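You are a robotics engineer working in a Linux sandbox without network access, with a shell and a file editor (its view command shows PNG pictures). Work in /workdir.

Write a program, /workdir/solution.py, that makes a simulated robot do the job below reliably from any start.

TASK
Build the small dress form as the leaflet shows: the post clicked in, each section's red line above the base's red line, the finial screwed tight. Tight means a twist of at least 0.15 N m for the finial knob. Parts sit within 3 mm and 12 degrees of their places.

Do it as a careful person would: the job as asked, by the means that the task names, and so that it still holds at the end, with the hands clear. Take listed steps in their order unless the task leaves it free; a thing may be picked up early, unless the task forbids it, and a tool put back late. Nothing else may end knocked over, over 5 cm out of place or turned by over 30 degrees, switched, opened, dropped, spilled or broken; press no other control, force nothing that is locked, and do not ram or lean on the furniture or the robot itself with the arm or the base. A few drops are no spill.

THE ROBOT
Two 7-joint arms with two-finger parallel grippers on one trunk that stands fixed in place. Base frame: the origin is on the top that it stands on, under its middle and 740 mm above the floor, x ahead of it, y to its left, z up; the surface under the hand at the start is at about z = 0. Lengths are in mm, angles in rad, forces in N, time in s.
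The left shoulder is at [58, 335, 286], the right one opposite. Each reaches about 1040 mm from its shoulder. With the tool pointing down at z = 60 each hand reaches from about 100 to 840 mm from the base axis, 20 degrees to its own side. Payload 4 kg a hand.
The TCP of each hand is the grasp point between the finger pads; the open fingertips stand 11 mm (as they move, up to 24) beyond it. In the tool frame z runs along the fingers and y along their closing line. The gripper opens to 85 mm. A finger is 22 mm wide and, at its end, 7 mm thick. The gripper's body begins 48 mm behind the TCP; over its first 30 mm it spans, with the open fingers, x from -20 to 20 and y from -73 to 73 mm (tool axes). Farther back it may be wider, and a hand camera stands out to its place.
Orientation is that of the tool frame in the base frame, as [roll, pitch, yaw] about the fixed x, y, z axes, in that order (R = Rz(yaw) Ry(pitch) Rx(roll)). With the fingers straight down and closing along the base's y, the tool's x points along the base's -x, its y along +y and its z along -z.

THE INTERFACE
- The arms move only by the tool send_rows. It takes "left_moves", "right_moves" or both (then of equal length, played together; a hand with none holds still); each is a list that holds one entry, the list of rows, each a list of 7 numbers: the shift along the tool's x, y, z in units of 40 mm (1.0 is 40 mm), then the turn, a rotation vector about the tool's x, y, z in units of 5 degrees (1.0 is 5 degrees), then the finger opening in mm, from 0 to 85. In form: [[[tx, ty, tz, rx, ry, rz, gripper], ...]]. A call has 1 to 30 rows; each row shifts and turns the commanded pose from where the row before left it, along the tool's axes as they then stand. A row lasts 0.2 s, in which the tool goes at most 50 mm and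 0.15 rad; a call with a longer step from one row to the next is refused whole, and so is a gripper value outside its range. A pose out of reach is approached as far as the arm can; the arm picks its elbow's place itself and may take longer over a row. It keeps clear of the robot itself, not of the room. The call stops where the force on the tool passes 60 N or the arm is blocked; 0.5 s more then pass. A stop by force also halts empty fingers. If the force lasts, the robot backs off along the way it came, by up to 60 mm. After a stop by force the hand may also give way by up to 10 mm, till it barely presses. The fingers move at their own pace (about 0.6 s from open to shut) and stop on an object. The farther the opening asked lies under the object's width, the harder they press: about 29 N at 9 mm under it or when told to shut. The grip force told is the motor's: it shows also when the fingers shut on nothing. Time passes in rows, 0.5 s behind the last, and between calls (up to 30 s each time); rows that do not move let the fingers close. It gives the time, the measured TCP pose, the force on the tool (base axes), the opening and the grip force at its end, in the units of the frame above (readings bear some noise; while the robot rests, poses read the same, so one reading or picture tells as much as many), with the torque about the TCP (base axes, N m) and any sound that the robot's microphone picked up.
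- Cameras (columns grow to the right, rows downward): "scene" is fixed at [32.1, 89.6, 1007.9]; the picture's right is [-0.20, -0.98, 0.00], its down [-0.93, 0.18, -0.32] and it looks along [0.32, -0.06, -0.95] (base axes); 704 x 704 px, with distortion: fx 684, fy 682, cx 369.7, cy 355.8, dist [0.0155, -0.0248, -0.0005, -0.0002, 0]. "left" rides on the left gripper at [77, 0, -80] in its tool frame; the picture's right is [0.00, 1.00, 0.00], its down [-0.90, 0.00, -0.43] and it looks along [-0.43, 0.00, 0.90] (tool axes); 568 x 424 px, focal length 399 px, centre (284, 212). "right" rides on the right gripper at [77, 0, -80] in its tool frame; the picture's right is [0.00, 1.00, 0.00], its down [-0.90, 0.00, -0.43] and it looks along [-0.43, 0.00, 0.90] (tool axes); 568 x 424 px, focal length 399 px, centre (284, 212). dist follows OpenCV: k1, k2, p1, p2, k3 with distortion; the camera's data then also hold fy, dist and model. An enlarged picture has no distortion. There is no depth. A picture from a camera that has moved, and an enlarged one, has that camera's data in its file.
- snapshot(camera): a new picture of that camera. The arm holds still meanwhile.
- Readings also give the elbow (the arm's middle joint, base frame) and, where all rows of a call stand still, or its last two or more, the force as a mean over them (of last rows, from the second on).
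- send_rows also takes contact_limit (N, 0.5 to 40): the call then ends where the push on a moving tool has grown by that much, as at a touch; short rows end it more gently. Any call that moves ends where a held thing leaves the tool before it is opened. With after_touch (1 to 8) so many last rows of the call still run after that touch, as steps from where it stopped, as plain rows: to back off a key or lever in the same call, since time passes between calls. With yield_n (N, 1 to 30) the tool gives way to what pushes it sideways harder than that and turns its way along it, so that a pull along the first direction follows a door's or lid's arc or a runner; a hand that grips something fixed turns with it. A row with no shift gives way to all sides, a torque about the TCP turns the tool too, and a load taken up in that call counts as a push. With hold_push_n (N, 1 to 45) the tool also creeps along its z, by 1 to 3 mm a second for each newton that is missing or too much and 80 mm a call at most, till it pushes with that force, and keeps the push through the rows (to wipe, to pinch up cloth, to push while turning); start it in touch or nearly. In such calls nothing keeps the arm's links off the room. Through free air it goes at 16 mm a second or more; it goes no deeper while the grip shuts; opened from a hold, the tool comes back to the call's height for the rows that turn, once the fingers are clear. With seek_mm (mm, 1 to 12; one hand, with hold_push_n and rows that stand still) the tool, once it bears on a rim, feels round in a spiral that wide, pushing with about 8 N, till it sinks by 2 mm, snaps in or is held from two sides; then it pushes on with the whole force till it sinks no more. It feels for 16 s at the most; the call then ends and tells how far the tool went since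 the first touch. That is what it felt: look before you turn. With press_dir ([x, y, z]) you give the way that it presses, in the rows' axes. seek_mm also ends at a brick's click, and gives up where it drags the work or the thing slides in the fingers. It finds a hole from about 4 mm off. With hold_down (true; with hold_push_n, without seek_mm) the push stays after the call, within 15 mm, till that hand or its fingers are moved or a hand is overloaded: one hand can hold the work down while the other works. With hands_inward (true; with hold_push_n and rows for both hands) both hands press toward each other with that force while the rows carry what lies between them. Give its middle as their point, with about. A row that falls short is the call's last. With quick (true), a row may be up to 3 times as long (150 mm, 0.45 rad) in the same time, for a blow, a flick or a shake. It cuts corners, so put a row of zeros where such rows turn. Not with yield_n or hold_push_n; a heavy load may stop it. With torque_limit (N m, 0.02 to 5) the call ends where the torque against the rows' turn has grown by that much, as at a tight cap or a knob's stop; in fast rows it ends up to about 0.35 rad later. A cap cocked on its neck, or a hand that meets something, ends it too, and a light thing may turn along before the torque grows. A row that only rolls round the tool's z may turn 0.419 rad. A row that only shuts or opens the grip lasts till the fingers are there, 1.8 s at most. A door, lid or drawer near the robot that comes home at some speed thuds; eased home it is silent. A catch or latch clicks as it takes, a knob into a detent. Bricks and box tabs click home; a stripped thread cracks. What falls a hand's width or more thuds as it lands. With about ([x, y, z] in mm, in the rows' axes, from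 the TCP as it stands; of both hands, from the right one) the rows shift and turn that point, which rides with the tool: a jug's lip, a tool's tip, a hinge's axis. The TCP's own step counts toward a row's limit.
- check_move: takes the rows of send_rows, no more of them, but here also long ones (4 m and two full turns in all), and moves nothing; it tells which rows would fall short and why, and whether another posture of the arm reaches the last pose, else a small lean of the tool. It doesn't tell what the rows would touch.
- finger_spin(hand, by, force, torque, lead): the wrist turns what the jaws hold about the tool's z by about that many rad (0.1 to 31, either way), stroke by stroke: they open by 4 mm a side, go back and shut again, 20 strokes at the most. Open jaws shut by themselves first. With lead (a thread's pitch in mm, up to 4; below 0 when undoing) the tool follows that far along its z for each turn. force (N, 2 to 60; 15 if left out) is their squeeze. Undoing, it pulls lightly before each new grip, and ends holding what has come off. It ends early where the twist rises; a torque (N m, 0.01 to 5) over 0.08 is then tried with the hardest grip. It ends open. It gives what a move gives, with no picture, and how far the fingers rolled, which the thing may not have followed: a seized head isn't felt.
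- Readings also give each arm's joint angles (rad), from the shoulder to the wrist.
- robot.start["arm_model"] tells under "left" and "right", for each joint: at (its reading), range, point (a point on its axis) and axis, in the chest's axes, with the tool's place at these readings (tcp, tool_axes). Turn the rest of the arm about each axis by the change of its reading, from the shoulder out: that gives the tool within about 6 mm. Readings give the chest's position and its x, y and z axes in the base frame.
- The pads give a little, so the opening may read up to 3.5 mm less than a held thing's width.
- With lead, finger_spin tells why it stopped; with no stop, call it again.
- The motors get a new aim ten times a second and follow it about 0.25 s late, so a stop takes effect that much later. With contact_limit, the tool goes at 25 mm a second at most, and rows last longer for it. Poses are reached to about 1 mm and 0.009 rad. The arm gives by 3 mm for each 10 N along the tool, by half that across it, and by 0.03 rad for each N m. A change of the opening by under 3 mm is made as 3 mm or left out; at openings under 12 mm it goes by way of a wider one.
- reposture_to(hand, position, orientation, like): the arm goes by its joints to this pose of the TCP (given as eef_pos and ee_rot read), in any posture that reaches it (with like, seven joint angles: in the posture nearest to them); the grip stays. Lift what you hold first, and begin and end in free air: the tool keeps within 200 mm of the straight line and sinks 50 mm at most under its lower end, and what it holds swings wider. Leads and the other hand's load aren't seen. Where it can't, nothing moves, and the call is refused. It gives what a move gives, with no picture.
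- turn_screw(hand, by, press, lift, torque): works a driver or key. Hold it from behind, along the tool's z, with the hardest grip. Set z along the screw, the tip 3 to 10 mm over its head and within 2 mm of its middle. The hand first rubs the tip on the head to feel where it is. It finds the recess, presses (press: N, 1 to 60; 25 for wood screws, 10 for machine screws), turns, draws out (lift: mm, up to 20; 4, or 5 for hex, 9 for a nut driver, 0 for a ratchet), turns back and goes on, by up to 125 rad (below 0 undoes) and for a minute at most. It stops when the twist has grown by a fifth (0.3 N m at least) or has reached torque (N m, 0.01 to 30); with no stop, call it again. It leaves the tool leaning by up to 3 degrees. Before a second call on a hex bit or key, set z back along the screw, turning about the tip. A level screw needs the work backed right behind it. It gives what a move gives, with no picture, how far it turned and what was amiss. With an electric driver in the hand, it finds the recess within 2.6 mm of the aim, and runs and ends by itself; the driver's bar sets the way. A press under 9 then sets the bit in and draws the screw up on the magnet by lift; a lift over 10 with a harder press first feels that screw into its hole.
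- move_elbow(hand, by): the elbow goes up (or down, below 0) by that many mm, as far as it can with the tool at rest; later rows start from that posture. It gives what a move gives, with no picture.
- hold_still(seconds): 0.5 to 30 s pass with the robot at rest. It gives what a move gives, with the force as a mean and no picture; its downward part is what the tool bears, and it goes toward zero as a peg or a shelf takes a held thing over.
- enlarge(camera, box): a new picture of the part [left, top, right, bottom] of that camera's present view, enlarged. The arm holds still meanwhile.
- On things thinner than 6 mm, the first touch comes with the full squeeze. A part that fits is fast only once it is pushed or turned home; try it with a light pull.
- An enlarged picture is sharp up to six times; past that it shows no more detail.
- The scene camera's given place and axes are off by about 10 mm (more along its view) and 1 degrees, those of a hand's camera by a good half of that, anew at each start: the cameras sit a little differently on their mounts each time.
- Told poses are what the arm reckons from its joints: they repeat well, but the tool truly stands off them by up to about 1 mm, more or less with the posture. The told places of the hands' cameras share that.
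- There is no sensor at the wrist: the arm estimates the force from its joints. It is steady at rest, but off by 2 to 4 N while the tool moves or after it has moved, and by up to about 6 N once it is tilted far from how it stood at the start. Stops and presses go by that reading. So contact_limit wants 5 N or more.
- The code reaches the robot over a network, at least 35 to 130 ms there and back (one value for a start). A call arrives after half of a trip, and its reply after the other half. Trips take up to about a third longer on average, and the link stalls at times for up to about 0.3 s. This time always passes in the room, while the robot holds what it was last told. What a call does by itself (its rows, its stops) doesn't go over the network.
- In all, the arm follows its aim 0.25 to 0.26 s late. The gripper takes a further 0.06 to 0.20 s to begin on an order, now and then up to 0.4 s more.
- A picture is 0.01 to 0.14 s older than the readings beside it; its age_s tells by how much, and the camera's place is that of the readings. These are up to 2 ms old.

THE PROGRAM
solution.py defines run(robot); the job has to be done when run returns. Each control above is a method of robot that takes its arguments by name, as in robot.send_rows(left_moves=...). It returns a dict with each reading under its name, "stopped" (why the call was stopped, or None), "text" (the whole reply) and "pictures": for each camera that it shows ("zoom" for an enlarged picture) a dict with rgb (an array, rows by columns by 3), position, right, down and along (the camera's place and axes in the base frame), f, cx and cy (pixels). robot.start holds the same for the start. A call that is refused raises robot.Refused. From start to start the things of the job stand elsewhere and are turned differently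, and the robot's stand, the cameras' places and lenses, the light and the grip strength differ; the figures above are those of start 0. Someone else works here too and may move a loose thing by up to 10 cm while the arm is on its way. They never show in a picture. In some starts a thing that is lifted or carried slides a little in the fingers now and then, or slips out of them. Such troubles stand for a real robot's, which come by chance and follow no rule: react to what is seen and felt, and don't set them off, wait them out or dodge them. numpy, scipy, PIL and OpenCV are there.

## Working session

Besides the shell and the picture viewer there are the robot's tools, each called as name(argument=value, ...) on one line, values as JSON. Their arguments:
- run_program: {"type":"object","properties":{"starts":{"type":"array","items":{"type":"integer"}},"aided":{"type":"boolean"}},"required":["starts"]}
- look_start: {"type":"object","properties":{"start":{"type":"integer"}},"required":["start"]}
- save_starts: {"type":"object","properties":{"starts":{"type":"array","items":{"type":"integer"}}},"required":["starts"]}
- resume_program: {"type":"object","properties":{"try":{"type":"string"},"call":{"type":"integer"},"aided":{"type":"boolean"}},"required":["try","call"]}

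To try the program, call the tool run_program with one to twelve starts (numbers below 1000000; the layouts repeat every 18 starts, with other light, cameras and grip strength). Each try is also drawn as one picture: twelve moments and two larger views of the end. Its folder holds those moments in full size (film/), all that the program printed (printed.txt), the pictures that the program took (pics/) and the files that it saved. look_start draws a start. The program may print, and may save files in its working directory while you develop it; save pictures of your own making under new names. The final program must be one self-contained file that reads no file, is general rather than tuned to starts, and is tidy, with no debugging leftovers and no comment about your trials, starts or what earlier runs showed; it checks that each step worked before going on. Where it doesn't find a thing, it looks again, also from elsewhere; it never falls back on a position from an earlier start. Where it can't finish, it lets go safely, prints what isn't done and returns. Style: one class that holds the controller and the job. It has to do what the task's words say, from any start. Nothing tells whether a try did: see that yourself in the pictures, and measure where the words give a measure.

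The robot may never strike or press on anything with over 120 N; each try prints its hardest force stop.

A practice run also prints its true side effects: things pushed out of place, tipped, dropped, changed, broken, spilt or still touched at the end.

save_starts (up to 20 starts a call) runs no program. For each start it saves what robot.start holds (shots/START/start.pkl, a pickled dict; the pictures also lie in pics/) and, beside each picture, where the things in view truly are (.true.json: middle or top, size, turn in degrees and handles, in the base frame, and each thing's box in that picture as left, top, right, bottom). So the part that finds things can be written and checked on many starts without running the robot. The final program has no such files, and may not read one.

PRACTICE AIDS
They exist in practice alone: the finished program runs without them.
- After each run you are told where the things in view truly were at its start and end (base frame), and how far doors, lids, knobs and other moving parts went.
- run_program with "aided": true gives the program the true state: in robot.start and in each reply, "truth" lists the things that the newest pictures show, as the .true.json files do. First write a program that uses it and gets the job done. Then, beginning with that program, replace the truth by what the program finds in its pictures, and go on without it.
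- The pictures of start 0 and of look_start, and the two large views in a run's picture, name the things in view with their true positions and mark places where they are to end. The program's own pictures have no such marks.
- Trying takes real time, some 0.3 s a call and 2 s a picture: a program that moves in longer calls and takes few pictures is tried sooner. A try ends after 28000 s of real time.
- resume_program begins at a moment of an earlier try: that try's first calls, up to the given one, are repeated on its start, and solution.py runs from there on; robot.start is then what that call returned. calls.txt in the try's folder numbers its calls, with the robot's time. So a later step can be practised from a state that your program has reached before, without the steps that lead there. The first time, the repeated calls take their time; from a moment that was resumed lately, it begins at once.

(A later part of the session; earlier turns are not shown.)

```bash
cd /workdir && ls && wc -l a_geo.py b_vis.py c_arm.py d_look.py e_job.py tw.py e8.py && cat mk.sh off.sh s.sh && cat a_geo.py
```

```text
a_geo.py
b_vis.py
bak30
c_arm.py
c_arm_v1.py
core.py
d_job.py
d_job_old.py
d_look.py
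dbg.py
e1.py
e10.py
e2.py
e3.py
e4.py
e5.py
e6.py
e7.py
e8.py
e9.py
e_job.py
e_job_v1.py
f1.py
f10.py
f11.py
f12.py
f13.py
f14.py
f15.py
f16.py
f17.py
f18.py
f19.py
f2.py
f3.py
f4.py
f5.py
f6.py
f7.py
f8.py
f9.py
g1.py
g2.py
g3.py
g4.py
g5.py
g6.py
ksim.py
lib0.py
mk.sh
off.py
off.sh
pics
runs
s.sh
secposes.pkl
shapefit.py
shots
solution.py
start0
t1.py
t2.py
t3.py
t4.py
t5.pkl
t5.py
t6.py
t7.py
t8.py
tile.py
tw.py
v
vis.py
  288 a_geo.py
  267 b_vis.py
  293 c_arm.py
  175 d_look.py
  419 e_job.py
  100 tw.py
   56 e8.py
 1598 total
cat a_geo.py b_vis.py c_arm.py d_look.py e_job.py tw.py "$@" > solution.py
export OMP_NUM_THREADS=1 OPENBLAS_NUM_THREADS=1; cat a_geo.py b_vis.py c_arm.py d_look.py e_job.py tw.py "$1" > off_$$.py && shift && python3 off_$$.py "$@"; rm -f off_$$.py
# summary of a batch: sh s.sh 030
for d in runs/$1_start*; do echo "== $d $(tail -1 $d/trace.txt)"; grep "PRINT\|heard: thud\|heard: pop\|left the tool\|out of reach\|passed its limit\|Error\|Unfinished:\|crack" $d/trace.txt | cut -c1-150; done
"""Builds the small dress form: the post, four sections, the neck disc and the finial."""
import contextlib
import functools
import itertools
from types import SimpleNamespace

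import cv2
import numpy as np
from numpy.linalg import inv, norm
from scipy import ndimage
from scipy.optimize import least_squares
from scipy.sparse.csgraph import dijkstra
from scipy.spatial import cKDTree
from scipy.spatial.transform import Rotation

HANDS = ("left", "right")
SIDE = {"left": 1, "right": -1}
OTHER = {"left": "right", "right": "left"}
UP = np.array([0.0, 0.0, 1.0])
LENS = np.array([[0.0, -0.90275, -0.43018, 76.9],
                 [1.0, 0.0, 0.0, 0.0],
                 [0.0, -0.43018, 0.90275, -80.6],
                 [0.0, 0.0, 0.0, 1.0]])
ANY, DARK, RED = range(3)
TABLE, WOOD, LINEN, CORK, WALNUT, BRASS, SCARLET, BLACK, STEEL, PAPER, BLUE, UNSEEN = range(12)
# Each material's redness, blueness and brightness against the table's (as logarithms), then their spreads.
PALETTE = np.array([(0.000, 0.00, 0.00, 0.020, 0.030, 0.40), (0.172, -0.21, 0.20, 0.018, 0.040, 0.30),
                    (0.160, -0.10, 0.00, 0.016, 0.035, 0.45), (0.250, -0.20, 0.12, 0.020, 0.028, 0.25),
                    (0.340, -0.14, -0.50, 0.045, 0.075, 0.28), (0.000, -0.80, -0.15, 0.150, 0.220, 0.45),
                    (0.950, 0.00, -0.50, 0.250, 0.090, 0.35), (0.185, 0.06, -0.75, 0.030, 0.045, 0.25),
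                    (0.187, 0.02, 0.15, 0.020, 0.040, 0.28), (0.177, 0.05, 0.72, 0.020, 0.035, 0.18),
                    (0.127, 0.24, -0.10, 0.025, 0.050, 0.50)])
SPOKES = 72


class Unfinished(Exception):
    """The job cannot go on."""


class Mishap(Exception):
    """A step went wrong and has to be tried anew."""


def unit(vector):
    return vector / np.maximum(norm(vector, axis=-1, keepdims=True), 1e-9)


def turn(vector):
    return Rotation.from_rotvec(vector).as_matrix()


def frame(rotation=np.eye(3), at=(0, 0, 0)):
    pose = np.eye(4)
    pose[:3, :3], pose[:3, 3] = rotation, at
    return pose


def spun(degrees, axis=UP):
    return frame(turn(np.radians(degrees) * np.asarray(axis)))


def lift(height):
    return frame(at=UP * height)


def twist(vector):
    return frame(turn(vector[3:]), vector[:3])


def untwist(pose):
    return np.concatenate([pose[:3, 3], Rotation.from_matrix(pose[:3, :3]).as_rotvec()])


def carry(poses, points):
    return np.asarray(points, float) @ np.swapaxes(poses[..., :3, :3], -1, -2) + (
        poses[..., None, :3, 3] if poses.ndim > 2 else poses[:3, 3])


def leaning(yaw, lean=0.0, at=(0, 0, 0)):
    """Tool pose with the camera toward `yaw`; a positive lean raises the camera over the fingers."""
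    return frame(at=at) @ spun(yaw) @ spun(180, (1, 0, 0)) @ spun(lean, (0, 1, 0))


def tip_reach(width):
    return np.interp(width, [0, 14, 30, 50, 70, 85], [24, 24, 23.3, 21, 16.5, 11])


def path(points, kind):
    """Marks along a line on a surface; seen from outside, the dark or red side is on its left."""
    marks = []
    for start, end in zip(points, points[1:]):
        count = int(np.clip(norm(end - start) / 2, 1, 5) + norm(end - start) / 6)
        places = start + np.outer((np.arange(count) + 0.5) / count, end - start)
        marks.append(np.column_stack([places, np.tile([*unit(end - start), kind], (count, 1))]))
    return np.vstack(marks)


def slot(a, b, z):
    return path(np.array([(a, b, z), (-a, b, z), (-a, -b, z), (a, -b, z), (a, b, z)])[::1 if z else -1], DARK)


def bore(radius, z):
    angles = np.linspace(0, 2 * np.pi, 25)[::1 if z else -1]
    return path(np.column_stack([radius * np.cos(angles), radius * np.sin(angles), 0 * angles + z]), DARK)


def wedge(spread, *stations):
    """Both borders of the red line, which runs along -y through the stations (radius, z)."""
    left, right = (np.array([(side * r * spread, -r, z) for r, z in stations]) for side in (-1, 1))
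    return np.vstack([path(left, RED), path(right[::-1], RED)])


def girth(profile, angles):
    """Radii of rows (z, half length, half depth behind, half depth in front, squareness, bulge of the breast)."""
    _, a, back, front, power, bulge = profile.T[..., None]
    radii = (np.abs(np.cos(angles) / a) ** power
             + np.abs(np.sin(angles) / np.where(angles > np.pi, front, back)) ** power) ** (-1 / power)
    radii += bulge * np.exp(-((np.abs(angles - 1.5 * np.pi) - 0.55) / 0.35) ** 2)
    return radii, np.dstack([radii * np.cos(angles), radii * np.sin(angles), radii * 0 + profile[:, :1]])


def thinned(points, pitch):
    return np.unique(np.round(points / pitch), axis=0, return_index=True)[1]


def loft(profile, paint, rings=(), marks=()):
    """A body from rows as in `girth`, or (z, radius) where it is round; `paint` gives the material at x, y, z."""
    profile = np.array([(*row, 0)[:6] if len(row) > 2 else (row[0], *[row[1]] * 3, 2, 0) for row in profile], float)
    radii, loops = girth(profile, np.linspace(0, 2 * np.pi, SPOKES + 1))
    levels = profile[:, 0] + 1e-6 * np.arange(len(profile))

    def around(loop):
        return np.vstack([loop[1:], loop[1]]) - np.vstack([loop[-2], loop[:-1]])

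    points, normals, marks = [], [], list(marks)
    hull = [loops[0] * [1e-3, 1e-3, 1], *loops, loops[-1] * [1e-3, 1e-3, 1]]
    for low, high in zip(hull, hull[1:]):
        for share in np.linspace(0, 1, 2 + int(norm(high[0] - low[0]) / 3)):
            points.append(low + share * (high - low))
            normals.append(unit(np.cross(around(points[-1]), high - low)))
    for level, kind, way in rings:
        marks.append(path(np.apply_along_axis(lambda line: np.interp(level, levels, line), 0, loops)[::way], kind))
    keep = thinned(np.vstack(points), min(4, radii.max() / 6))
    skin, outward, marks = np.vstack(points)[keep], np.vstack(normals)[keep], np.vstack(marks)
    marks = np.hstack([marks, outward[cKDTree(skin).query(marks[:, :3])[1]]])
    middle = UP * skin[:, 2].mean()
    return SimpleNamespace(points=np.array(points), normals=np.array(normals), marks=marks, levels=levels, radii=radii,
                           height=profile[-1, 0], middle=middle, span=norm(skin - middle, axis=1).max(), skin=skin,
                           outward=outward, paint=paint(*skin.T) + np.zeros(len(skin), int))


def section(tape, tape_width, *rows):
    """A foam section: linen sides with seams, tape and the red line, and cork ends round a slot."""
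    profile = np.array([(*row, 0)[:6] for row in rows])
    top, (_, a, back, front, power, _) = profile[-1, 0], profile.T[..., None]

    def meridian(degrees):
        x, y = (np.sign(v) * abs(v) ** (2 / power) for v in (np.cos(np.radians(degrees)), np.sin(np.radians(degrees))))
        return girth(profile, np.arctan2(y * np.where(y < 0, front, back), x * a) % (2 * np.pi))[1][:, 0]

    def paint(x, y, z):
        return np.select([(abs(x) < 7.5) & (abs(y) < 4.5), abs(x) < -0.15 * y, z % top < 0.01], [BLACK, SCARLET, CORK], LINEN)

    bands = [(266.4, 273.6, RED), (0, 3.8, DARK), (176.2, 180, DARK), *((t - 1.8, t + 1.8, DARK) for t in (60, 120, 240, 300))]
    marks = [path(line, kind) for low, high, kind in bands for line in (meridian(high), meridian(low)[::-1])]
    x, y, _ = meridian(273.6)[-1]
    marks += [slot(7.5, 4.5, top), slot(7.5, 4.5, 0), wedge(-x / y, (4.5, top), (-y, top))]
    rings = [(top, ANY, 1), (0, ANY, 1), (tape - tape_width / 2, DARK, 2), (tape + tape_width / 2, DARK, -2)]
    return loft(profile, paint, rings, marks)


BAR = (6.8, 3.85, 3.85, 12)
SHAPES = {
    "base": loft([(1.2, 73.8), (10, 75), (12.7, 73.4), (28, 22)], lambda x, y, z: np.where(abs(x) < -0.07 * y, SCARLET, BLACK),
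                 (), [slot(7.15, 4.15, 28), wedge(0.0695, (4.15, 28), (22, 28), (73.4, 12.7))]),
    "post": loft([(0, *BAR), (34, *BAR), (34, 8.1), (40.2, 14), (43.8, 14), (43.8, *BAR), (223.2, *BAR),
                  (223.2, 2.9), (243, 2.9), (244, 2.1)], lambda x, y, z: np.where(abs(z - 39) < 5, BRASS, STEEL),
                 [(z, ANY, 1) for z in (0, 43.7, 223.1)]),
    "hip": section(17.6, 2.0, (0, 42.5, 26.9, 24.8, 2.36), (7.5, 43.7, 28.3, 25.7, 2.36), (15, 44.1, 29, 26, 2.36),
                   (22.5, 43.9, 28.9, 26, 2.36), (30, 42.8, 28, 25.8, 2.36), (37.5, 41, 26.3, 25.2, 2.36),
                   (45, 38.3, 24.4, 24.4, 2.36)),
    "waist": section(23.0, 2.0, (0, 38.4, 24.5, 24.6, 2.36), (7.5, 36.2, 22.8, 24, 2.36), (15, 33.3, 21.2, 23, 2.36),
                     (22.5, 31.6, 20.3, 22.5, 2.36), (30, 31.7, 20.4, 22.7, 2.36), (37.5, 32.6, 20.9, 23.3, 2.36),
                     (45, 33.4, 21.5, 24.2, 2.36)),
    "bust": section(22.6, 1.9, (0, 33.5, 21.6, 24.3, 2.38), (7, 35.3, 22.5, 26, 2.38, 0.3), (14, 36.7, 23.1, 27.7, 2.38, 1.2),
                    (21, 37.9, 23.5, 29, 2.38, 2.4), (28, 38.8, 24, 28.8, 2.38, 2), (35, 39.2, 24.3, 27, 2.38, 0.6),
                    (42, 39.4, 24.5, 25.2, 2.38)),
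    "shoulder": section(38.8, 1.0, (0, 39.6, 24.6, 25.4, 2.38), (6, 42.9, 24, 23.9, 2.34), (12, 46, 22.1, 21, 2.31),
                        (18, 45.4, 19.6, 17.6, 2.26), (24, 35.1, 17.3, 15.5, 2.21), (30, 20.4, 15.6, 14.1, 2.17),
                        (35, 15.4, 14.4, 12.7, 2.13), (40, 14.2, 13.2, 12.6, 2.09), (48, 13.3, 12.9, 12.4, 2.04)),
    "disc": loft([(0, 15), (1, 16), (9, 16), (10, 15)], lambda x, y, z: WALNUT, (), [bore(3.5, 10), bore(3.5, 0)]),
    "finial": loft([(0, 10.9), (3.1, 10.9), (4.9, 8.95), (12.2, 8.95), (15.3, 13.35), (26.8, 13.1), (34, 3.9)],
                   lambda x, y, z: np.where(z < 12.3, BRASS, WALNUT), [(0, ANY, 1), (12.2, ANY, 1)], [bore(2.6, 0)]),
}
SECTIONS = ("hip", "waist", "bust", "shoulder")
ORDER = ("post", *SECTIONS, "disc", "finial")
KINDS = (("base",), ("post",), SECTIONS, ("disc", "finial"))
ROUND = np.array([spun(angle) for angle in range(0, 360, 15)])
SYMMETRY = {"post": ROUND[::12], "disc": ROUND, "finial": ROUND, **{name: ROUND[:1] for name in SECTIONS}}


@functools.cache
def hand_balls(width):
    """The hand as balls (x, y, z, radius with margin) in the tool frame; the pads come first."""
    half, tip = width / 2, tip_reach(width)
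    balls = [(x, side * (half + 4), z, 4) for side in (-1, 1) for x in (-7.5, 0, 7.5) for z in tip - np.arange(4, 38, 8)]
    for side, x, share in itertools.product((-1, 1), (-10, 10), np.linspace(0, 1, 4)):
        balls.append((x, side * np.interp(share, (0, 1), (half + 20, 62)), np.interp(share, (0, 1), (tip - 46, -75)), 13))
        balls.append((x, side * np.interp(share, (0, 1), (half + 12, 8)), np.interp(share, (0, 1), (tip - 40, -60)), 12))
    balls += [(0, y, -85, 27) for y in (-18, 18)] + [(0, 0, z, 42) for z in (-115, -150)]
    balls += [(-47, y, z, 17) for y in (-9, 9) for z in (-96, -114)] + [(85, 0, -105, 28), (58, 0, -128, 24)]
    balls += [(62, y, -156, 30) for y in (-32, 0, 32)] + [(0, 0, z, 56) for z in range(-190, -320, -30)]
    return np.array(balls, float)


def part_balls(name):
    skin = SHAPES[name].skin
    return np.pad(skin[thinned(skin, 14.0)], ((0, 0), (0, 1)), constant_values=4.0)


def ball_points(balls):
    index = np.arange(60) + 0.5
    z = index / 30 - 1
    spread = np.column_stack([np.sqrt(1 - z * z) * np.cos(2.4 * index), np.sqrt(1 - z * z) * np.sin(2.4 * index), z])
    return (balls[:, None, :3] + balls[:, None, 3:] * spread).reshape(-1, 3)


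def sheet_points(corner, along, across, pitch):
    lines = [np.linspace(0, 1, int(norm(side) / pitch) + 1)[:, None] * side for side in (along, across)]
    return (corner + lines[0][:, None] + lines[1]).reshape(-1, 3)


STAND = ball_points(np.vstack([np.linspace((-19, 0, 110, 22), (-190, 0, 950, 22), 40),
                               np.linspace((-40, 0, 105, 25), (50, 0, 105, 25), 5),
                               np.linspace((0, 0, 0, 55), (0, 0, 60, 50), 3),
                               *(np.linspace((60, y, 0, 55), (60, y, 290, 50), 10) for y in (-330, 330))]))
SEEDS = np.array([(-swivel, 0.5, swivel, 1.8, roll, pitch, 0) for swivel in (-1, 0, 1) for roll in (-1, 1) for pitch in (-1, 1)])
GRID = np.array([-100.0, -900.0])
CELL = 2.0
GRID_SHAPE = (500, 900)
BOARD = 9.0
SOCKET_FLOOR = 10.0
SOCKET_RIM = 28.0
COLLAR = 43.8
STUD = 20.8
BACK_OFF = 70.0
HOVER = 20.0
EASE = 0.5


def grip_ways(name):
    """Ways to hold a part, each as the tool's pose at the place of contact, how far back the TCP stands, and a cost."""
    if name == "post":
        return [(leaning(yaw, lean, UP * z), depth, 0.6 * (lean > 0) + 0.5 * (z > 100) + abs(abs(lean) - 45) / 40 + depth / 3 - 4)
                for yaw in (0, 90) for z in (80, 160) for lean in (-75, -65, -55, -45, -35, 55, 65, 75, 85) for depth in (13, 22)]
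    if name == "finial":
        return [(leaning(0, 0, UP * 21), 7, 0)] + [(leaning(0, lean, UP * 21), 18, abs(abs(lean) % 90 - 45) / 30)
                                                   for lean in (-125, -65, -55, -45, -35, 35, 45, 55, 65, 90, 115, 135)]
    if name == "disc":
        return ([(leaning(0, 0, UP * 5), 21, 0)] + [(leaning(0, lean, UP * 5), 18, 3) for lean in (-55, 55)]
                + [(leaning(0, lean, UP * 8.5) @ frame(at=(6.5 * np.sign(lean), 0, 0)), 18.6, abs(lean) / 30)
                   for lean in (-50, -35, -20, 20, 35, 50)])
    flip = frame(at=UP * SHAPES[name].height) @ spun(180, (0, 1, 0))
    ways = [(spun(yaw) @ leaning(0, lean, (-np.sign(lean) * offset, 0, 29)), 0, abs(lean) / 100 + offset / 15)
            for yaw in (0, 180) for lean in (0, -20, 20, -30, -38, -45, 45, 52, 60, 70) for offset in (0, 8, 16) if lean or not offset]
    ways += [(leaning(yaw, lean, UP * 29), 8, 1.5) for yaw in (0, 180) for lean in (0, -25, 25)]
    flipped = [(flip @ spun(yaw) @ leaning(0, lean, (-np.sign(lean) * offset, 0, 29)), depth, 1) for yaw in (0, 180)
               for lean, offset, depth in ((0, 0, 0), (0, 0, 8), (-30, 8, 6), (30, 8, 6), (-45, 8, 0), (45, 8, 0))]
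    if name == "shoulder":
        return (flipped + [(leaning(yaw, 0, UP * 42), 18, 0) for yaw in range(0, 360, 30)]
                + [(leaning(yaw, lean, UP * 44), 20, 2) for yaw in (90, 270) for lean in (-75, -60, -45, 45, 60, 75)])
    return ways + flipped + [(lift(SHAPES[name].height / 2) @ spun(roll, (1, 0, 0)) @ leaning(yaw, lean, UP * 16), 18, 1)
                             for roll in (-90, 90) for yaw in (0, 180) for lean in (-25, 0, 25)]


@functools.cache
def grips(name):
    """The ways in which the hand fits round a part, centred on what lies between its pads."""
    shape, found = SHAPES[name], []
    tree = cKDTree(shape.skin)
    for contact, depth, cost in grip_ways(name):
        x, y, z = carry(inv(contact @ lift(-depth)), shape.points.reshape(-1, 3)).T
        y = y[(np.abs(x) < 11) & (z > -16) & (z < 21.5)]
        pose, width = contact @ frame(at=(0, (y.min() + y.max()) / 2, -depth)), np.ptp(y)
        balls = hand_balls(round(width))[30:]
        if width < 62 and (tree.query(carry(pose, balls[:, :3]))[0] > balls[:, 3] - 2).all():
            found.append(SimpleNamespace(pose=pose, width=width, gape=width + (24 if name in SECTIONS else 18), cost=cost))
    return found
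```

```bash
cd /workdir && cat b_vis.py
```

```text
def inside(shape, points, margin=-0.2):
    row = np.interp(points[..., 2], shape.levels, np.arange(len(shape.levels)))
    spoke = np.arctan2(points[..., 1], points[..., 0]) % (2 * np.pi) * SPOKES / (2 * np.pi)
    radius = ndimage.map_coordinates(shape.radii, [row, spoke], order=1, mode="nearest")
    return ((np.hypot(points[..., 0], points[..., 1]) < radius + margin)
            & (points[..., 2] > shape.levels[0] - margin / 2) & (points[..., 2] < shape.height + margin / 2))


def shift(name, pose, other):
    """How far apart two poses of a part put any bit of it."""
    skin = SHAPES[name].skin
    return norm(carry(pose, skin) - carry(other, skin), axis=1).max()


def outline(shape, eye, covers):
    """The edges that show from `eye` past the covers: their points, their normals across the sight, and their kinds."""
    facing = ((eye - shape.points) * shape.normals).sum(-1)
    rim = []
    for a, b in ((np.s_[:-1], np.s_[1:]), (np.s_[:, :-1], np.s_[:, 1:])):
        flips = facing[a] * facing[b] < 0
        share = (facing[a][flips] / (facing[a][flips] - facing[b][flips]))[:, None]
        rim.append(np.hstack([v[a][flips] * (1 - share) + v[b][flips] * share for v in (shape.points, shape.normals)]))
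    rim, marks = np.vstack(rim), shape.marks
    rim = rim[np.hypot(rim[:, 0], rim[:, 1]) > 0.5]
    marks = marks[(marks[:, 6] == ANY) | ((unit(eye - marks[:, :3]) * marks[:, 7:]).sum(1) > 0.3)]
    points = np.vstack([marks[:, :3], rim[:, :3]])
    sight = unit(eye - points)
    across = unit(np.vstack([np.cross(marks[:, 3:6], sight[:len(marks)]), rim[:, 3:]]))
    kinds = np.concatenate([marks[:, 6], np.full(len(rim), ANY)]).astype(int)
    keep = np.unique(np.round(points / 1.2) @ [1, 1e3, 1e6], return_index=True)[1]
    keep = keep[~inside(shape, points[keep, None] + sight[keep, None] * np.geomspace(0.8, 90, 16)[:, None]).any(1)]
    for name, pose in covers:
        lines = points[keep, None] + sight[keep, None] * np.arange(0, 250, 5.0)[:, None]
        keep = keep[~inside(SHAPES[name], carry(inv(pose), lines), 1.5).any(1)]
    return points[keep], across[keep], kinds[keep]


def pixels(shot, local):
    return shot.centre + shot.f * local[..., :2] / local[..., 2:]


def unmasked(shot):
    """Where the picture is not hidden by the hand's own fingers."""
    mask = np.ones(shot.rgb.shape[:2], np.uint8)
    half, tip = shot.width / 2, tip_reach(shot.width)
    for box in (((-12, 12), (half - 0.5, half + 15), (tip - 45, tip + 1.5)),
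                ((-20, 20), (half - 1, half + 35), (-60, tip - 38))):
        for side in (-1, 1):
            corners = carry(inv(shot.camera) @ shot.tool, np.array(list(itertools.product(*box))) * [1, side, 1])
            cv2.fillConvexPoly(mask, cv2.convexHull(pixels(shot, corners).round().astype(np.int32)), 0)
    return mask


def tones(shot, blur):
    """Brightness, redness and yellowness of a picture."""
    if blur not in shot.cache:
        rgb = shot.rgb.astype(np.float32)
        rgb *= 110 / np.percentile(rgb[::4, ::4].mean(2), 70)
        total = rgb.sum(2) + 30
        planes = [np.log(total + 30), 3 * (rgb[..., 0] - rgb[..., 1]) / total, 3 * (rgb[..., 1] - rgb[..., 2]) / total]
        shot.cache[blur] = cv2.GaussianBlur(np.dstack(planes).astype(np.float32), (0, 0), blur)
    return shot.cache[blur]


def match(shape, pose, shot, reach, covers):
    """For each edge point of the shape: how far across it (mm) the picture's edges lie, and how clear they are."""
    to_camera = inv(shot.camera) @ pose
    points, across, kinds = outline(shape, inv(to_camera)[:3, 3], covers)
    local = carry(to_camera, points)
    uv = pixels(shot, local)
    seen = (local[:, 2] > 20) & (ndimage.map_coordinates(unmasked(shot), uv.T[::-1], order=0) > 0)
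    if seen.sum() < 10 + 0.15 * len(seen):
        return None
    points, across, kinds, local, uv = (values[seen] for values in (points, across, kinds, local, uv))
    normal = (across @ to_camera[:3, :3].T)[:, :2]
    flat, scale = unit(normal), shot.f / local[:, 2] / norm(normal, axis=1)
    step = max(0.5, round(reach * np.median(scale) / 6) / 2)
    offsets = np.arange(-14, 15) * step
    where = (uv[:, None] + flat[:, None] * offsets[:, None]).astype(np.float32)
    along = (flat[:, None, ::-1] * [2, -2] * max(step, 1)).astype(np.float32)
    line = np.mean([cv2.remap(tones(shot, max(1.0, 0.8 * step)), where + k * along, None, cv2.INTER_LINEAR,
                              borderMode=cv2.BORDER_REPLICATE) for k in (-1, 0, 1)], 0)
    slope = (line[:, 2:] - line[:, :-2]) * max(1, 1 / step)
    answer = np.choose(kinds[:, None], [norm(slope * [0.6, 2, 2], axis=2), slope[..., 0] * 0.6, -slope[..., 1]])
    before, here, after = answer[:, :-2], np.maximum(answer[:, 1:-1], 0), answer[:, 2:]
    peak = (here > before) & (here >= after)
    fine = np.where(peak, (before - after) / (2 * np.minimum(before + after - 2 * here, -1e-9)), 0)
    clear = peak * here ** 2 / (here ** 2 + 0.06 ** 2) * np.sqrt(here / answer.max(1, keepdims=True).clip(1e-6))
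    return np.hstack([across, np.cross(points - shape.middle, across)]), (offsets[2:-2] + fine * step) / scale[:, None], clear


def fit(name, pose, shots, slack, reaches, covers=(), leeway=0.5):
    """Moves a part onto the pictures' edges. `slack` is the doubt in mm and degrees.

    The score, from 0 to 1, is the share of its edges that are found within about `leeway` mm.
    """
    shape, middle = SHAPES[name], frame(at=SHAPES[name].middle)
    start, stiff = pose, 1 / (np.array(slack, float) * np.repeat([1, np.pi / 180], 3)) ** 2
    stiff[5] *= 1e8 if name in ("disc", "finial") else 1
    for reach in reaches:
        found = [m for m in (match(shape, pose, shot, reach, covers) for shot in shots) if m]
        if not found:
            return pose, 0.0
        jacobian, gaps, clear = map(np.vstack, zip(*found))
        drift, change = untwist(inv(start @ middle) @ pose @ middle), np.zeros(6)
        for width in reach * np.array([0.7, 0.5, 0.35, 0.25, 0.2, 0.2]):
            miss = gaps - (jacobian @ change)[:, None]
            like = clear * np.exp(-0.5 * (miss / width) ** 2)
            weight, miss = like.max(1), miss[np.arange(len(miss)), like.argmax(1)]
            scaled = jacobian.T * weight / (3 * width) ** 2
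            change += np.linalg.solve(scaled @ jacobian + np.diag(stiff), scaled @ miss - stiff * (drift + change))
        pose = pose @ middle @ twist(change) @ inv(middle)
    return pose, (clear * np.exp(-0.5 * ((gaps - (jacobian @ change)[:, None]) / leeway) ** 2)).max(1).mean()


def hues(rgb):
    light = np.log(cv2.GaussianBlur(rgb.astype(np.float32), (0, 0), 1.2) + 6)
    red, blue = light[..., 0] - light[..., 1], light[..., 2] - light[..., 1]
    return np.dstack([red + 0.55 * blue, blue, light[..., 1]])


def table_colour(shot):
    """The colour of the table in a wide picture, where it is the greenest of the large areas."""
    colours = hues(shot.rgb).reshape(-1, 3)
    return np.median(colours[colours[:, 0] < np.percentile(colours[:, 0], 10) + 0.05], 0)


def materials(shot, table):
    """The likeliest material at each pixel."""
    colours = hues(shot.rgb) - table
    for brightness in (0.3, 1):
        misses = (((colours[..., None, :] - PALETTE[:, :3]) / PALETTE[:, 3:]) ** 2) @ [1, 1, brightness]
        labels = (np.log1p(misses / 6) * 4.5 + 0.4 * np.log(PALETTE[:, 3:]).sum(1)).argmin(-1)
        ground = labels <= WOOD
        if ground.mean() > 0.1:
            colours[..., 2] -= np.median((colours[..., 2] - PALETTE[labels, 2])[ground])
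    return cv2.medianBlur(labels.astype(np.uint8), 3)


def labels_at(shot, points):
    uv = pixels(shot, carry(inv(shot.camera), points)).round().clip(0, np.array(shot.labels.shape[::-1]) - 1).astype(int)
    return shot.labels[uv[..., 1], uv[..., 0]]


@functools.cache
def rests(name):
    """Every way in which a part can lie, as poses with its middle at the origin, and how high that middle then is."""
    shape = SHAPES[name]
    rolls = np.array([spun(angle, (1, 0, 0)) @ frame(at=-shape.middle) for angle in range(0, 360, 2)])
    heights = -carry(rolls, shape.skin)[..., 2].min(1)
    steady = (heights == ndimage.minimum_filter1d(heights, 17, mode="wrap")) & (heights < 50)
    steady[{"base": 1, "disc": 46, "post": 91, "finial": 46}.get(name, 180):] = False
    yaws = np.array([spun(angle) for angle in range(0, 360, 4 if name == "post" else 15)])
    return (yaws @ rolls[steady, None]).reshape(-1, 4, 4), np.repeat(heights[steady], len(yaws))


@functools.cache
def layings(name):
    """Poses in which to let go of a part on level ground, the state that each leaves it in, and how unsure that is.

    A section may also be let go at a tilt, to tip onto its foot or roll onto its side; last comes which poses are such.
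    """
    (turns, heights), found = rests(name), []
    for rest in turns[heights < 1.5 * heights.min()][::90 if name == "post" else 24]:
        upright = rest[2, 2] > 0.99
        tilts = ([spun(angle, (1, 0, 0)) for angle in (-38, -30, 30, 38)] if upright else
                 [spun(angle) for angle in (-70, -55, 55, 70) if rest[2, 2] > -0.9])
        for yaw in ROUND[::24 if upright and name not in SECTIONS else 2]:
            state = found[-1][1] + 1 if found else 0
            found += [(yaw @ rest @ turned, state, 1.0 - upright, False) for turned in SYMMETRY[name]]
            found += [(yaw @ rest @ tilt, state, 9 - 2 * np.trace(tilt), True) for tilt in tilts if name in SECTIONS]
    poses, states, risks, tilted = map(np.array, zip(*found))
    poses[:, :3, 3] -= carry(poses, [SHAPES[name].middle])[:, 0]
    poses[:, 2, 3] -= carry(poses, SHAPES[name].skin)[..., 2].min(1)
    return poses, states, risks, tilted


@functools.cache
def patches(name, count):
    """About `count` samples of a part's surface: places, normals, areas, and what each material found there is worth."""
    shape = SHAPES[name]
    keep = np.random.default_rng(0).random(len(shape.skin)) < count / len(shape.skin) * np.where(shape.paint == SCARLET, 3, 1)
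    worth = np.full((keep.sum(), UNSEEN + 1), -1.0)
    worth[:, [*set(shape.paint), PAPER, UNSEEN, *(LINEN, CORK) * (name == "base")]] = 0
    worth[np.arange(keep.sum()), shape.paint[keep]] = 1
    return shape.skin[keep], shape.outward[keep], worth * len(shape.skin) / count


def likeness(name, poses, shots, count=400):
    """For each pose: how much of the part's visible surface has the right colour less the wrong, and how much shows."""
    points, normals, worth = patches(name, count)
    gain, shown = np.zeros((2, len(poses)))
    for shot in shots:
        eyes = carry(inv(poses), [shot.camera[:3, 3]])[:, 0]
        facing = np.maximum(unit(eyes - SHAPES[name].middle) @ normals.T, 0)
        found = labels_at(shot, carry(poses, points))
        gain += (facing * worth[np.arange(len(points)), found]).sum(1)
        shown += (facing * (found != UNSEEN)).sum(1) * worth.max()
    return gain, shown


def rays(shot, uv, height):
    """Where the lines of sight through these pixels cross a level plane."""
    sight = np.column_stack([(uv - shot.centre) / shot.f, np.ones(len(uv))]) @ shot.camera[:3, :3].T
    return shot.camera[:3, 3] + sight * ((height - shot.camera[2, 3]) / np.minimum(sight[:, 2], -1e-3))[:, None]


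def places(name, shot, tree, count):
    """Up to `count` places in a picture from above that look like the part and that nothing in `tree` hides."""
    shape, (turns, heights) = SHAPES[name], rests(name)
    scale = shot.f / shot.camera[2, 3]
    window, pitch, share = {"base": (2, 12, 0.3), "post": (0.7, 6, 0.5)}.get(name, (0.7, 6, 0.7))
    size, stride = int(window * shape.radii.max() * scale) + 1, int(pitch * scale) + 1
    dense = ndimage.uniform_filter(np.isin(shot.labels, shape.paint).astype(float), size)[::stride, ::stride]
    uv = np.argwhere(dense > share)[:, ::-1] * stride
    spots = rays(shot, uv, 20)
    hidden = tree.query(np.linspace(spots, shot.camera[:3, 3], 40), distance_upper_bound=16)[0].min(0) < 16
    keep = ~hidden & (np.abs(spots[:, :2] - (380, 0)) < (380, 600)).all(1)
    uv, spots, found = uv[keep], spots[keep], []
    if keep.any():
        poses = np.repeat(turns[:, None], len(uv), 1)
        poses[..., :3, 3] += [rays(shot, uv, height + 6) for height in heights]
        gain, shown = np.array([likeness(name, row, [shot], 120) for row in poses]).transpose(1, 0, 2)
        gain = (gain * (gain > 0.3 * shown)).max(0)
        while gain.max() > 0 and len(found) < count:
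            found.append(spots[gain.argmax()])
            gain[norm(spots - found[-1], axis=1) < 1.3 * shape.span] = 0
    return found


def climb(name, pose, shots):
    """Shifts and turns a guess at a part's pose until its colours agree best with the pictures."""
    shape, rng = SHAPES[name], np.random.default_rng(0)
    tilt = 0.7 * (name != "base") / shape.span
    for size in (5, 5, 4, 3, 2.5, 2, 1.5, 1):
        steps, middle = rng.normal(size=(80, 6)) * size * [1, 1, 1, tilt, tilt, 1 / shape.span], frame(at=carry(pose, shape.middle))
        gain = likeness(name, np.array([middle @ twist(step) @ inv(middle) @ pose for step in steps]), shots)[0]
        pose = middle @ twist(steps[np.argsort(-gain)[:6]].mean(0)) @ inv(middle) @ pose
    return pose


def recognise(name, place, shots, covers=()):
    """The best score and pose of a part near a place: colours propose ways in which it may lie, and edges decide."""
    shape, (turns, heights) = SHAPES[name], rests(name)
    grid = np.array(list(itertools.product(range(-12, 13, 4), range(-12, 13, 4), [6]))) + place * [1, 1, 0]
    poses = np.repeat(turns[:, None], len(grid), 1)
    poses[..., :3, 3] += grid + heights[:, None, None] * UP
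    tries = np.array([row[likeness(name, row, shots, 120)[0].argmax()] for row in poses])
    chosen = []
    for pose in tries[np.argsort(-likeness(name, tries, shots, 1500)[0])]:
        if len(chosen) < 3 and all(np.trace(pose[:3, :3].T @ other[:3, :3]) < 2 for other in chosen):
            chosen.append(pose)

    def settle(pose):
        pose = fit(name, pose, shots, (5, 5, 5, *[2 if name == "base" else 8] * 2, 8), (8, 5, 3, 2), covers)[0]
        scores = [fit(name, pose, [shot], (2, 2, 2, 0.7, 0.7, 0.7), (2, 1.5), covers, 0.3)[1] for shot in shots]
        (gain,), (shown,) = likeness(name, pose[None], shots, 1500)
        return np.mean([score for score in scores if score] or 0) * (gain > 0.2 * shown), pose

    best = max((settle(climb(name, pose, shots)) for pose in chosen), key=lambda result: result[0])
    if name == "base":
        turned = best[1] @ np.array([spun(angle) for angle in range(0, 360, 3)])
        other = turned[likeness(name, turned, shots, 6000)[0].argmax()]
    else:
        other = best[1] @ spun(90 if name == "post" else 180)
    return max(best, settle(other), key=lambda result: result[0])
```

```bash
cd /workdir && cat c_arm.py
```

```text
class DressFormBuilder:
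    """Drives both arms, finds the parts with the hand cameras and stacks them on the base."""

    def __init__(self, robot):
        self.robot = robot
        self.state = robot.start
        self.chest = np.array(robot.start["chest position"], float)
        self.links = {hand: {key: np.array(value, float) for key, value in robot.start["arm_model"][hand].items()}
                      for hand in HANDS}
        self.aim = {hand: self.reading(hand) for hand in HANDS}
        self.opening = {hand: 85.0 for hand in HANDS}
        self.mounts = {hand: np.eye(4) for hand in HANDS}
        self.table = {}
        self.sightings = np.zeros((2, *GRID_SHAPE))
        self.floor = np.zeros(GRID_SHAPE)
        self.room = np.zeros((0, 3))
        self.poses = {}
        self.built = []
        self.held = None
        self.busy = HANDS[0]
        self.clicked = self.tight = False

    # Kinematics and clearance

    def reading(self, hand):
        return frame(Rotation.from_euler("xyz", self.state[hand + "_ee_rot"]).as_matrix(), self.state[hand + "_eef_pos"])

    def joints(self, hand):
        return np.array(self.state[hand + "_joint angles"], float)

    def chain(self, hand, q):
        """Tool poses, joint points and joint axes for rows of joint angles."""
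        links = self.links[hand]
        rotation, shift = np.tile(np.eye(3), (len(q), 1, 1)), np.tile(self.chest, (len(q), 1))
        points, axes = np.empty((2, len(q), 7, 3))
        for i, (point, axis) in enumerate(zip(links["point"], unit(links["axis"]))):
            points[:, i], axes[:, i] = rotation @ point + shift, rotation @ axis
            angle, cross = (q[:, i] - links["at"][i])[:, None, None], np.cross(np.eye(3), axis)
            rotation = rotation @ (np.eye(3) + np.sin(angle) * cross + (1 - np.cos(angle)) * (cross @ cross))
            shift = points[:, i] - rotation @ point
        tools = np.tile(np.eye(4), (len(q), 1, 1))
        tools[:, :3, :3], tools[:, :3, 3] = rotation @ links["tool_axes"].T, rotation @ links["tcp"] + shift
        return tools, points, axes

    def solve(self, hand, q, goals, steps, afresh=False):
        """Joint angles for each goal, with the elbow high and the joints off their ends, and which of them fit."""
        low, high = self.links[hand]["range"].T
        for left in range(steps, -1, -1):
            tools, points, axes = self.chain(hand, q)
            turns = Rotation.from_matrix(goals[:, :3, :3] @ tools[:, :3, :3].transpose(0, 2, 1)).as_rotvec()
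            miss = np.hstack([(goals[:, :3, 3] - tools[:, :3, 3]) / 400, turns])
            if not left:
                return q, norm(miss, axis=1) < 0.01
            jacobian = np.concatenate([np.cross(axes, tools[:, None, :3, 3] - points) / 400, axes], 2)
            ease = -0.8 * np.clip((2 * q - low - high) / (high - low), -1, 1) ** 7
            ease[:, :3] += np.cross(axes[:, :3], points[:, 3:4] - points[:, :3])[..., 2] / 1500
            ease *= afresh and left > 2
            rest = miss[..., None] - jacobian.transpose(0, 2, 1) @ ease[..., None]
            move = ease + (jacobian @ np.linalg.solve(jacobian.transpose(0, 2, 1) @ jacobian + 1e-3 * np.eye(6), rest))[..., 0]
            q = q + move / np.maximum(1, np.abs(move).max(1, keepdims=True) / 0.6)
            if afresh:
                q[q[:, 1] < -0.2, :3] = q[q[:, 1] < -0.2, :3] * [1, -1, 1] + [np.pi, 0, np.pi]
                q[:, ::2] = (q[:, ::2] + np.pi) % (2 * np.pi) - np.pi
                q[:, 1::2] = np.clip(q[:, 1::2], low[1::2], high[1::2])

    def arm_points(self, hand):
        points, balls = self.chain(hand, self.joints(hand)[None])[1][0], hand_balls(round(self.opening[hand]))[30::2]
        links = [np.linspace((*points[i], 60), (*points[i + 2], 60), 10) for i in (1, 3)]
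        return ball_points(np.vstack([*links, np.column_stack([carry(self.aim[hand], balls[:, :3]), balls[:, 3]])]))

    def obstacles(self, hand, *skip):
        """Everything that this hand has to keep off, as a search tree."""
        poses = {name: pose for name, pose in self.poses.items() if name not in skip}
        if self.held and self.held.hand != hand:
            poses[self.held.name] = self.carried()
        parts = [carry(pose, SHAPES[name].skin) for name, pose in poses.items()]
        return cKDTree(np.vstack([STAND, self.room, self.arm_points(OTHER[hand]), *parts]))

    def hand_gap(self, tree, tools, balls):
        """How far the balls, carried by each tool pose, stay from things; negative where they touch the ground."""
        centres = carry(tools, balls[:, :3])
        gap = np.minimum(tree.query(centres, distance_upper_bound=100)[0], 100) - balls[:, 3]
        cells = np.moveaxis((centres[..., :2] - GRID) / CELL, -1, 0)
        over = centres[..., 2] - balls[:, 3] - ndimage.map_coordinates(self.floor, cells, order=0)
        return np.where(over < 1, np.minimum(gap, over - 1), gap).min(-1)

    def arm_gap(self, hand, tree, q):
        """How far the arm's links stay from things and its hand from its own upper arm."""
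        tools, points, _ = self.chain(hand, q)
        shoulder, elbow, wrist = points[:, 1], points[:, 3], points[:, 5]
        upper = np.linspace(shoulder, elbow, 8, axis=1)
        links = np.hstack([upper[:, 4:], np.linspace(elbow, wrist, 6, axis=1)])
        gap = np.minimum(tree.query(links, distance_upper_bound=120)[0], links[..., 2]).min(1) - 62
        own = carry(tools, [(0, 0, 0), (0, 0, -80), (70, 0, -120), (0, 0, -190)])
        return np.minimum(gap, norm(own[:, :, None] - upper[:, None], axis=3).min((1, 2)) - 110)

    def reach(self, hand, tree, routes, caution):
        """For each route of tool poses: what it costs the arm to follow it from several postures, and those postures."""
        low, high = self.links[hand]["range"].T
        seeds = np.vstack([SEEDS - [0.6 * SIDE[hand], 0, 0, 0, 0, 0, 0], self.joints(hand)])
        goals = np.repeat(routes, len(seeds), 0)
        first, fits = self.solve(hand, np.tile(seeds, (len(routes), 1)), goals[:, 0], 22, afresh=True)
        live, q, cost = np.arange(len(first)), first, np.zeros(len(first))
        for i in range(routes.shape[1]):
            if i:
                q, fits = self.solve(hand, q, goals[live, i], 5)
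            margin, gap = np.minimum(q - low, high - q), self.arm_gap(hand, tree, q)
            strain = (12 * (np.maximum(0.4 - margin, 0) ** 2).sum(1) + 4 * np.maximum(0.4 - np.abs(q[:, 5]), 0)
                      + 8 * np.maximum(0.8 - np.abs(q[:, 3]), 0)
                      + np.maximum(30 - gap, 0) / 20 + np.maximum(550 - self.chain(hand, q)[1][:, 3, 2], 0) / 150)
            good = fits & (margin.min(1) > 0.05 + 0.015 * caution) & (gap > 2 * caution)
            cost[live] = np.where(good, np.maximum(cost[live], strain), np.inf)
            live, q = live[good], q[good]
            if not len(live):
                break
        cost += 0.06 * np.abs(first - self.joints(hand)).sum(1)
        return cost.reshape(len(routes), -1), first.reshape(len(routes), -1, 7)

    def rate(self, hand, tree, routes, widths, caution=0):
        """Like `reach`, for a bundle of routes per entry of `widths`; the hand has to pass clear at those widths.

        `caution` widens the margins, by so many mm at the gripper's body.
        """
        def balls(width):
            plain = hand_balls(round(width))
            return plain + np.outer(np.clip(-plain[:, 2] / 80, 0, 2), (0, 0, 0, caution))

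        dense = np.concatenate([routes[:, :, :1], *np.linspace(routes[:, :, :-1], routes[:, :, 1:], 5)[1:]], 2)
        gap = np.array([np.min([self.hand_gap(tree, tools, balls(width)) for width in some], (0, 2))
                        for tools, some in zip(dense, widths)])
        size, clear = (*gap.shape, len(SEEDS) + 1), gap > 0
        cost, q = np.full(size, np.inf), np.zeros((*size, 7))
        if clear.any():
            cost[clear], q[clear] = self.reach(hand, tree, routes[clear], caution)
        return cost + 2 * (np.maximum(12 - gap[..., None], 0) / 12) ** 2, q

    # Motion

    def assume(self, hand, pose):
        """Takes the tool to be at a pose, unless the reading, which is noisy, clearly says otherwise."""
        gap = untwist(inv(pose) @ self.reading(hand))
        agrees = norm(gap[:3]) < 3.5 and norm(gap[3:]) < 0.03
        self.aim[hand] = pose if agrees else self.reading(hand)
        return agrees

    def note(self, reply):
        """Takes in a reply, and notices the post's click and when the held part has gone from the fingers."""
        self.state = reply
        self.clicked |= "snap" in reply["text"]
        for hand in HANDS:
            self.assume(hand, self.aim[hand])
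        held = self.held
        if held and (reply[held.hand + "_width"] < 0.4 * held.width or reply[held.hand + "_finger_force"] < 0.8
                     or "left the tool" in reply["text"]):
            self.held = None
            raise Mishap("it slipped out of the fingers")
        return reply

    def send(self, hand, rows, **options):
        return self.note(self.robot.send_rows(**{hand + "_moves": [rows]}, **options))

    def rest(self, hand, rows=1, **options):
        return self.send(hand, [[0, 0, 0, 0, 0, 0, self.opening[hand]]] * rows, **options)

    def jaws(self, hand, opening):
        self.opening[hand] = float(opening)
        return self.rest(hand)[hand + "_width"]

    def glide(self, hand, goal, stride=30.0, **options):
        """Moves the tool in a straight line; tells whether it got there."""
        start = self.aim[hand]
        way = untwist(inv(start) @ goal)
        count = int(np.ceil(max(norm(way[:3]) / stride, norm(way[3:]) / 0.12, 1)))
        rows = [[*(turn(-way[3:] * i / count) @ way[:3] / count / 40), *np.degrees(way[3:]) / count / 5,
                 self.opening[hand]] for i in range(count)]
        for i in range(0, count, 30):
            if self.send(hand, np.array(rows[i:i + 30]).tolist(), **options)["stopped"]:
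                done = untwist(inv(start) @ self.reading(hand))[:3] @ way[:3] / max(way[:3] @ way[:3], 1)
                self.assume(hand, start @ twist(way * done))
                return False
        return self.assume(hand, goal)

    def load_balls(self, hand):
        balls = hand_balls(round(self.state[hand + "_width"]))
        if self.held and self.held.hand == hand:
            load = part_balls(self.held.name)
            balls = np.vstack([balls, np.column_stack([carry(self.held.pose, load[:, :3]), load[:, 3]])])
        return balls

    def find_way(self, hand, goals, costs):
        """Picks a goal posture and the postures to pass on the way, so that arm, hand and load stay clear.

        It searches a random roadmap for the cheapest way, and tests only the links that such a way uses.
        """
        tree, balls, rng = self.obstacles(hand), self.load_balls(hand), np.random.default_rng(0)
        low, high = self.links[hand]["range"].T

        def gap(q):
            tools = self.chain(hand, q)[0]
            ground = (carry(tools, balls[:, :3])[..., 2] - balls[:, 3]).min(1) - 9
            return np.min([self.hand_gap(tree, tools, balls), self.arm_gap(hand, tree, q), ground], 0)

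        @functools.cache
        def barred(a, b, stride):
            q = np.linspace(nodes[a], nodes[b], 3 + int(np.abs(nodes[b] - nodes[a]).sum() / stride))
            need = np.min([np.minimum(25, room[i] - 3 + 12 * np.abs(q - nodes[i]).sum(1)) for i in (a, b)], 0)
            return (gap(q) <= need).any()

        ends = np.vstack([self.joints(hand), goals])
        tools = self.chain(hand, ends)[0]
        aside = np.vstack([*(lift(height) @ tools for height in (40, 100, 170, 260)), tools @ lift(-80)])
        near, fits = self.solve(hand, np.tile(ends, (5, 1)), aside, 8)
        far = rng.normal(rng.choice(goals, 400) / 2 + ends[0] / 2, np.linspace(0.1, 1.2, 400)[:, None]).clip(low + 0.1, high - 0.1)
        nodes = np.vstack([ends, near[fits & ((low < near) & (near < high)).all(1)], far])
        room = gap(nodes)
        keep = room > np.repeat([-np.inf, 0, 30], [len(ends), len(nodes) - len(ends) - len(far), len(far)])
        nodes, room = nodes[keep], room[keep]
        lengths = np.abs(nodes[:, None] - nodes).sum(2) + 0.3
        for _ in range(1000):
            distances, before = dijkstra(lengths, indices=0, return_predecessors=True)
            way = [1 + np.argmin(costs + distances[1:len(ends)] / 10)]
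            if before[way[0]] < 0:
                break
            while way[0]:
                way.insert(0, before[way[0]])
            link = next((link for stride in (0.4, 0.06) for link in zip(way, way[1:]) if barred(*link, stride)), None)
            if link is None:
                return way[-1] - 1, list(nodes[way])
            lengths[:, link[1]] += 0.02
            lengths[link] = np.inf
        return None, None

    def swing(self, hand, a, b, goal=None):
        """Goes by the joints from posture `a` to `b`, in parts short enough for the tool to keep a tame course."""
        tools = self.chain(hand, np.linspace(a, b, 9))[0]
        places = tools[:, :3, 3]
        tame = (norm(places - np.linspace(places[0], places[-1], 9), axis=1).max() < 70
                and places[:, 2].min() > places[[0, -1], 2].min() - 25 and np.abs(b - a).max() < 1.7)
        pose = tools[-1] if goal is None else goal
        if tame:
            try:
                reply = self.robot.reposture_to(hand=hand, position=pose[:3, 3].tolist(), like=b.tolist(),
                                                orientation=Rotation.from_matrix(pose[:3, :3]).as_euler("xyz").tolist())
                self.aim[hand] = pose
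                return not self.note(reply)["stopped"] and np.abs(self.joints(hand) - b).max() < 0.6
            except self.robot.Refused:
                if np.abs(b - a).max() < 0.3:
                    return False
        return self.swing(hand, a, (a + b) / 2) and self.swing(hand, (a + b) / 2, b, goal)

    def travel(self, hand, goals, cost, q):
        """Takes the tool through free air to the cheapest goal that it can get to, and tells which, or None."""
        order = []
        for i, k in zip(*np.unravel_index(np.argsort(cost, None)[:np.isfinite(cost).sum()], cost.shape)):
            if len(order) < 36 and all(np.abs(q[i, k] - q[other]).sum() > 0.5 for other in order):
                order.append((i, k))
        for _ in range(3):
            some = tuple(np.transpose(order[:12]))
            best, way = self.find_way(hand, q[some], cost[some]) if order else (None, None)
            if way is None:
                del order[:12]
                continue
            i = order.pop(best)[0]
            if all(self.swing(hand, a, b, goals[i] if b is way[-1] else None) for a, b in zip(way, way[1:])):
                return i
        return None

    def rate_poses(self, hand, goals):
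        routes = np.array(goals)[None, :, None]
        (cost,), (q,) = self.rate(hand, self.obstacles(hand), routes, [[self.state[hand + "_width"]]])
        return cost, q

    def go_to_any(self, hand, goals, costs=0.0):
        cost, q = self.rate_poses(hand, goals)
        return self.travel(hand, goals, cost + np.reshape(costs, (-1, 1)), q) is not None

    def picture(self, hand, point=None, radius=None):
        """A picture by the hand's camera, enlarged round `point` if one is given."""
        if point is None:
            shot = self.robot.snapshot(camera=hand)["pictures"][hand]
        else:
            x, y, z = carry(inv(self.aim[hand] @ LENS @ self.mounts[hand]), point)
            size = np.array([284.0, 212.0])
            half = size * np.clip(399 * radius / max(z, 1) / 212, 1 / 6, 1)
            middle = np.clip(size + 399 * np.array([x, y]) / max(z, 1), half, 2 * size - half)
            box = np.round([*(middle - half), *(middle + half)]).astype(int).tolist()
            shot = self.robot.enlarge(camera=hand, box=box)["pictures"]["zoom"]
        axes = Rotation.from_matrix(np.column_stack([shot["right"], shot["down"], shot["along"]])).as_matrix()
        told = frame(axes, shot["position"])
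        self.aim[hand] = told @ inv(LENS)
        return SimpleNamespace(rgb=shot["rgb"], tool=self.aim[hand], camera=told @ self.mounts[hand], f=shot["f"], cache={},
                               centre=np.array([shot["cx"], shot["cy"]]) - 0.5, width=self.state[hand + "_width"])
```

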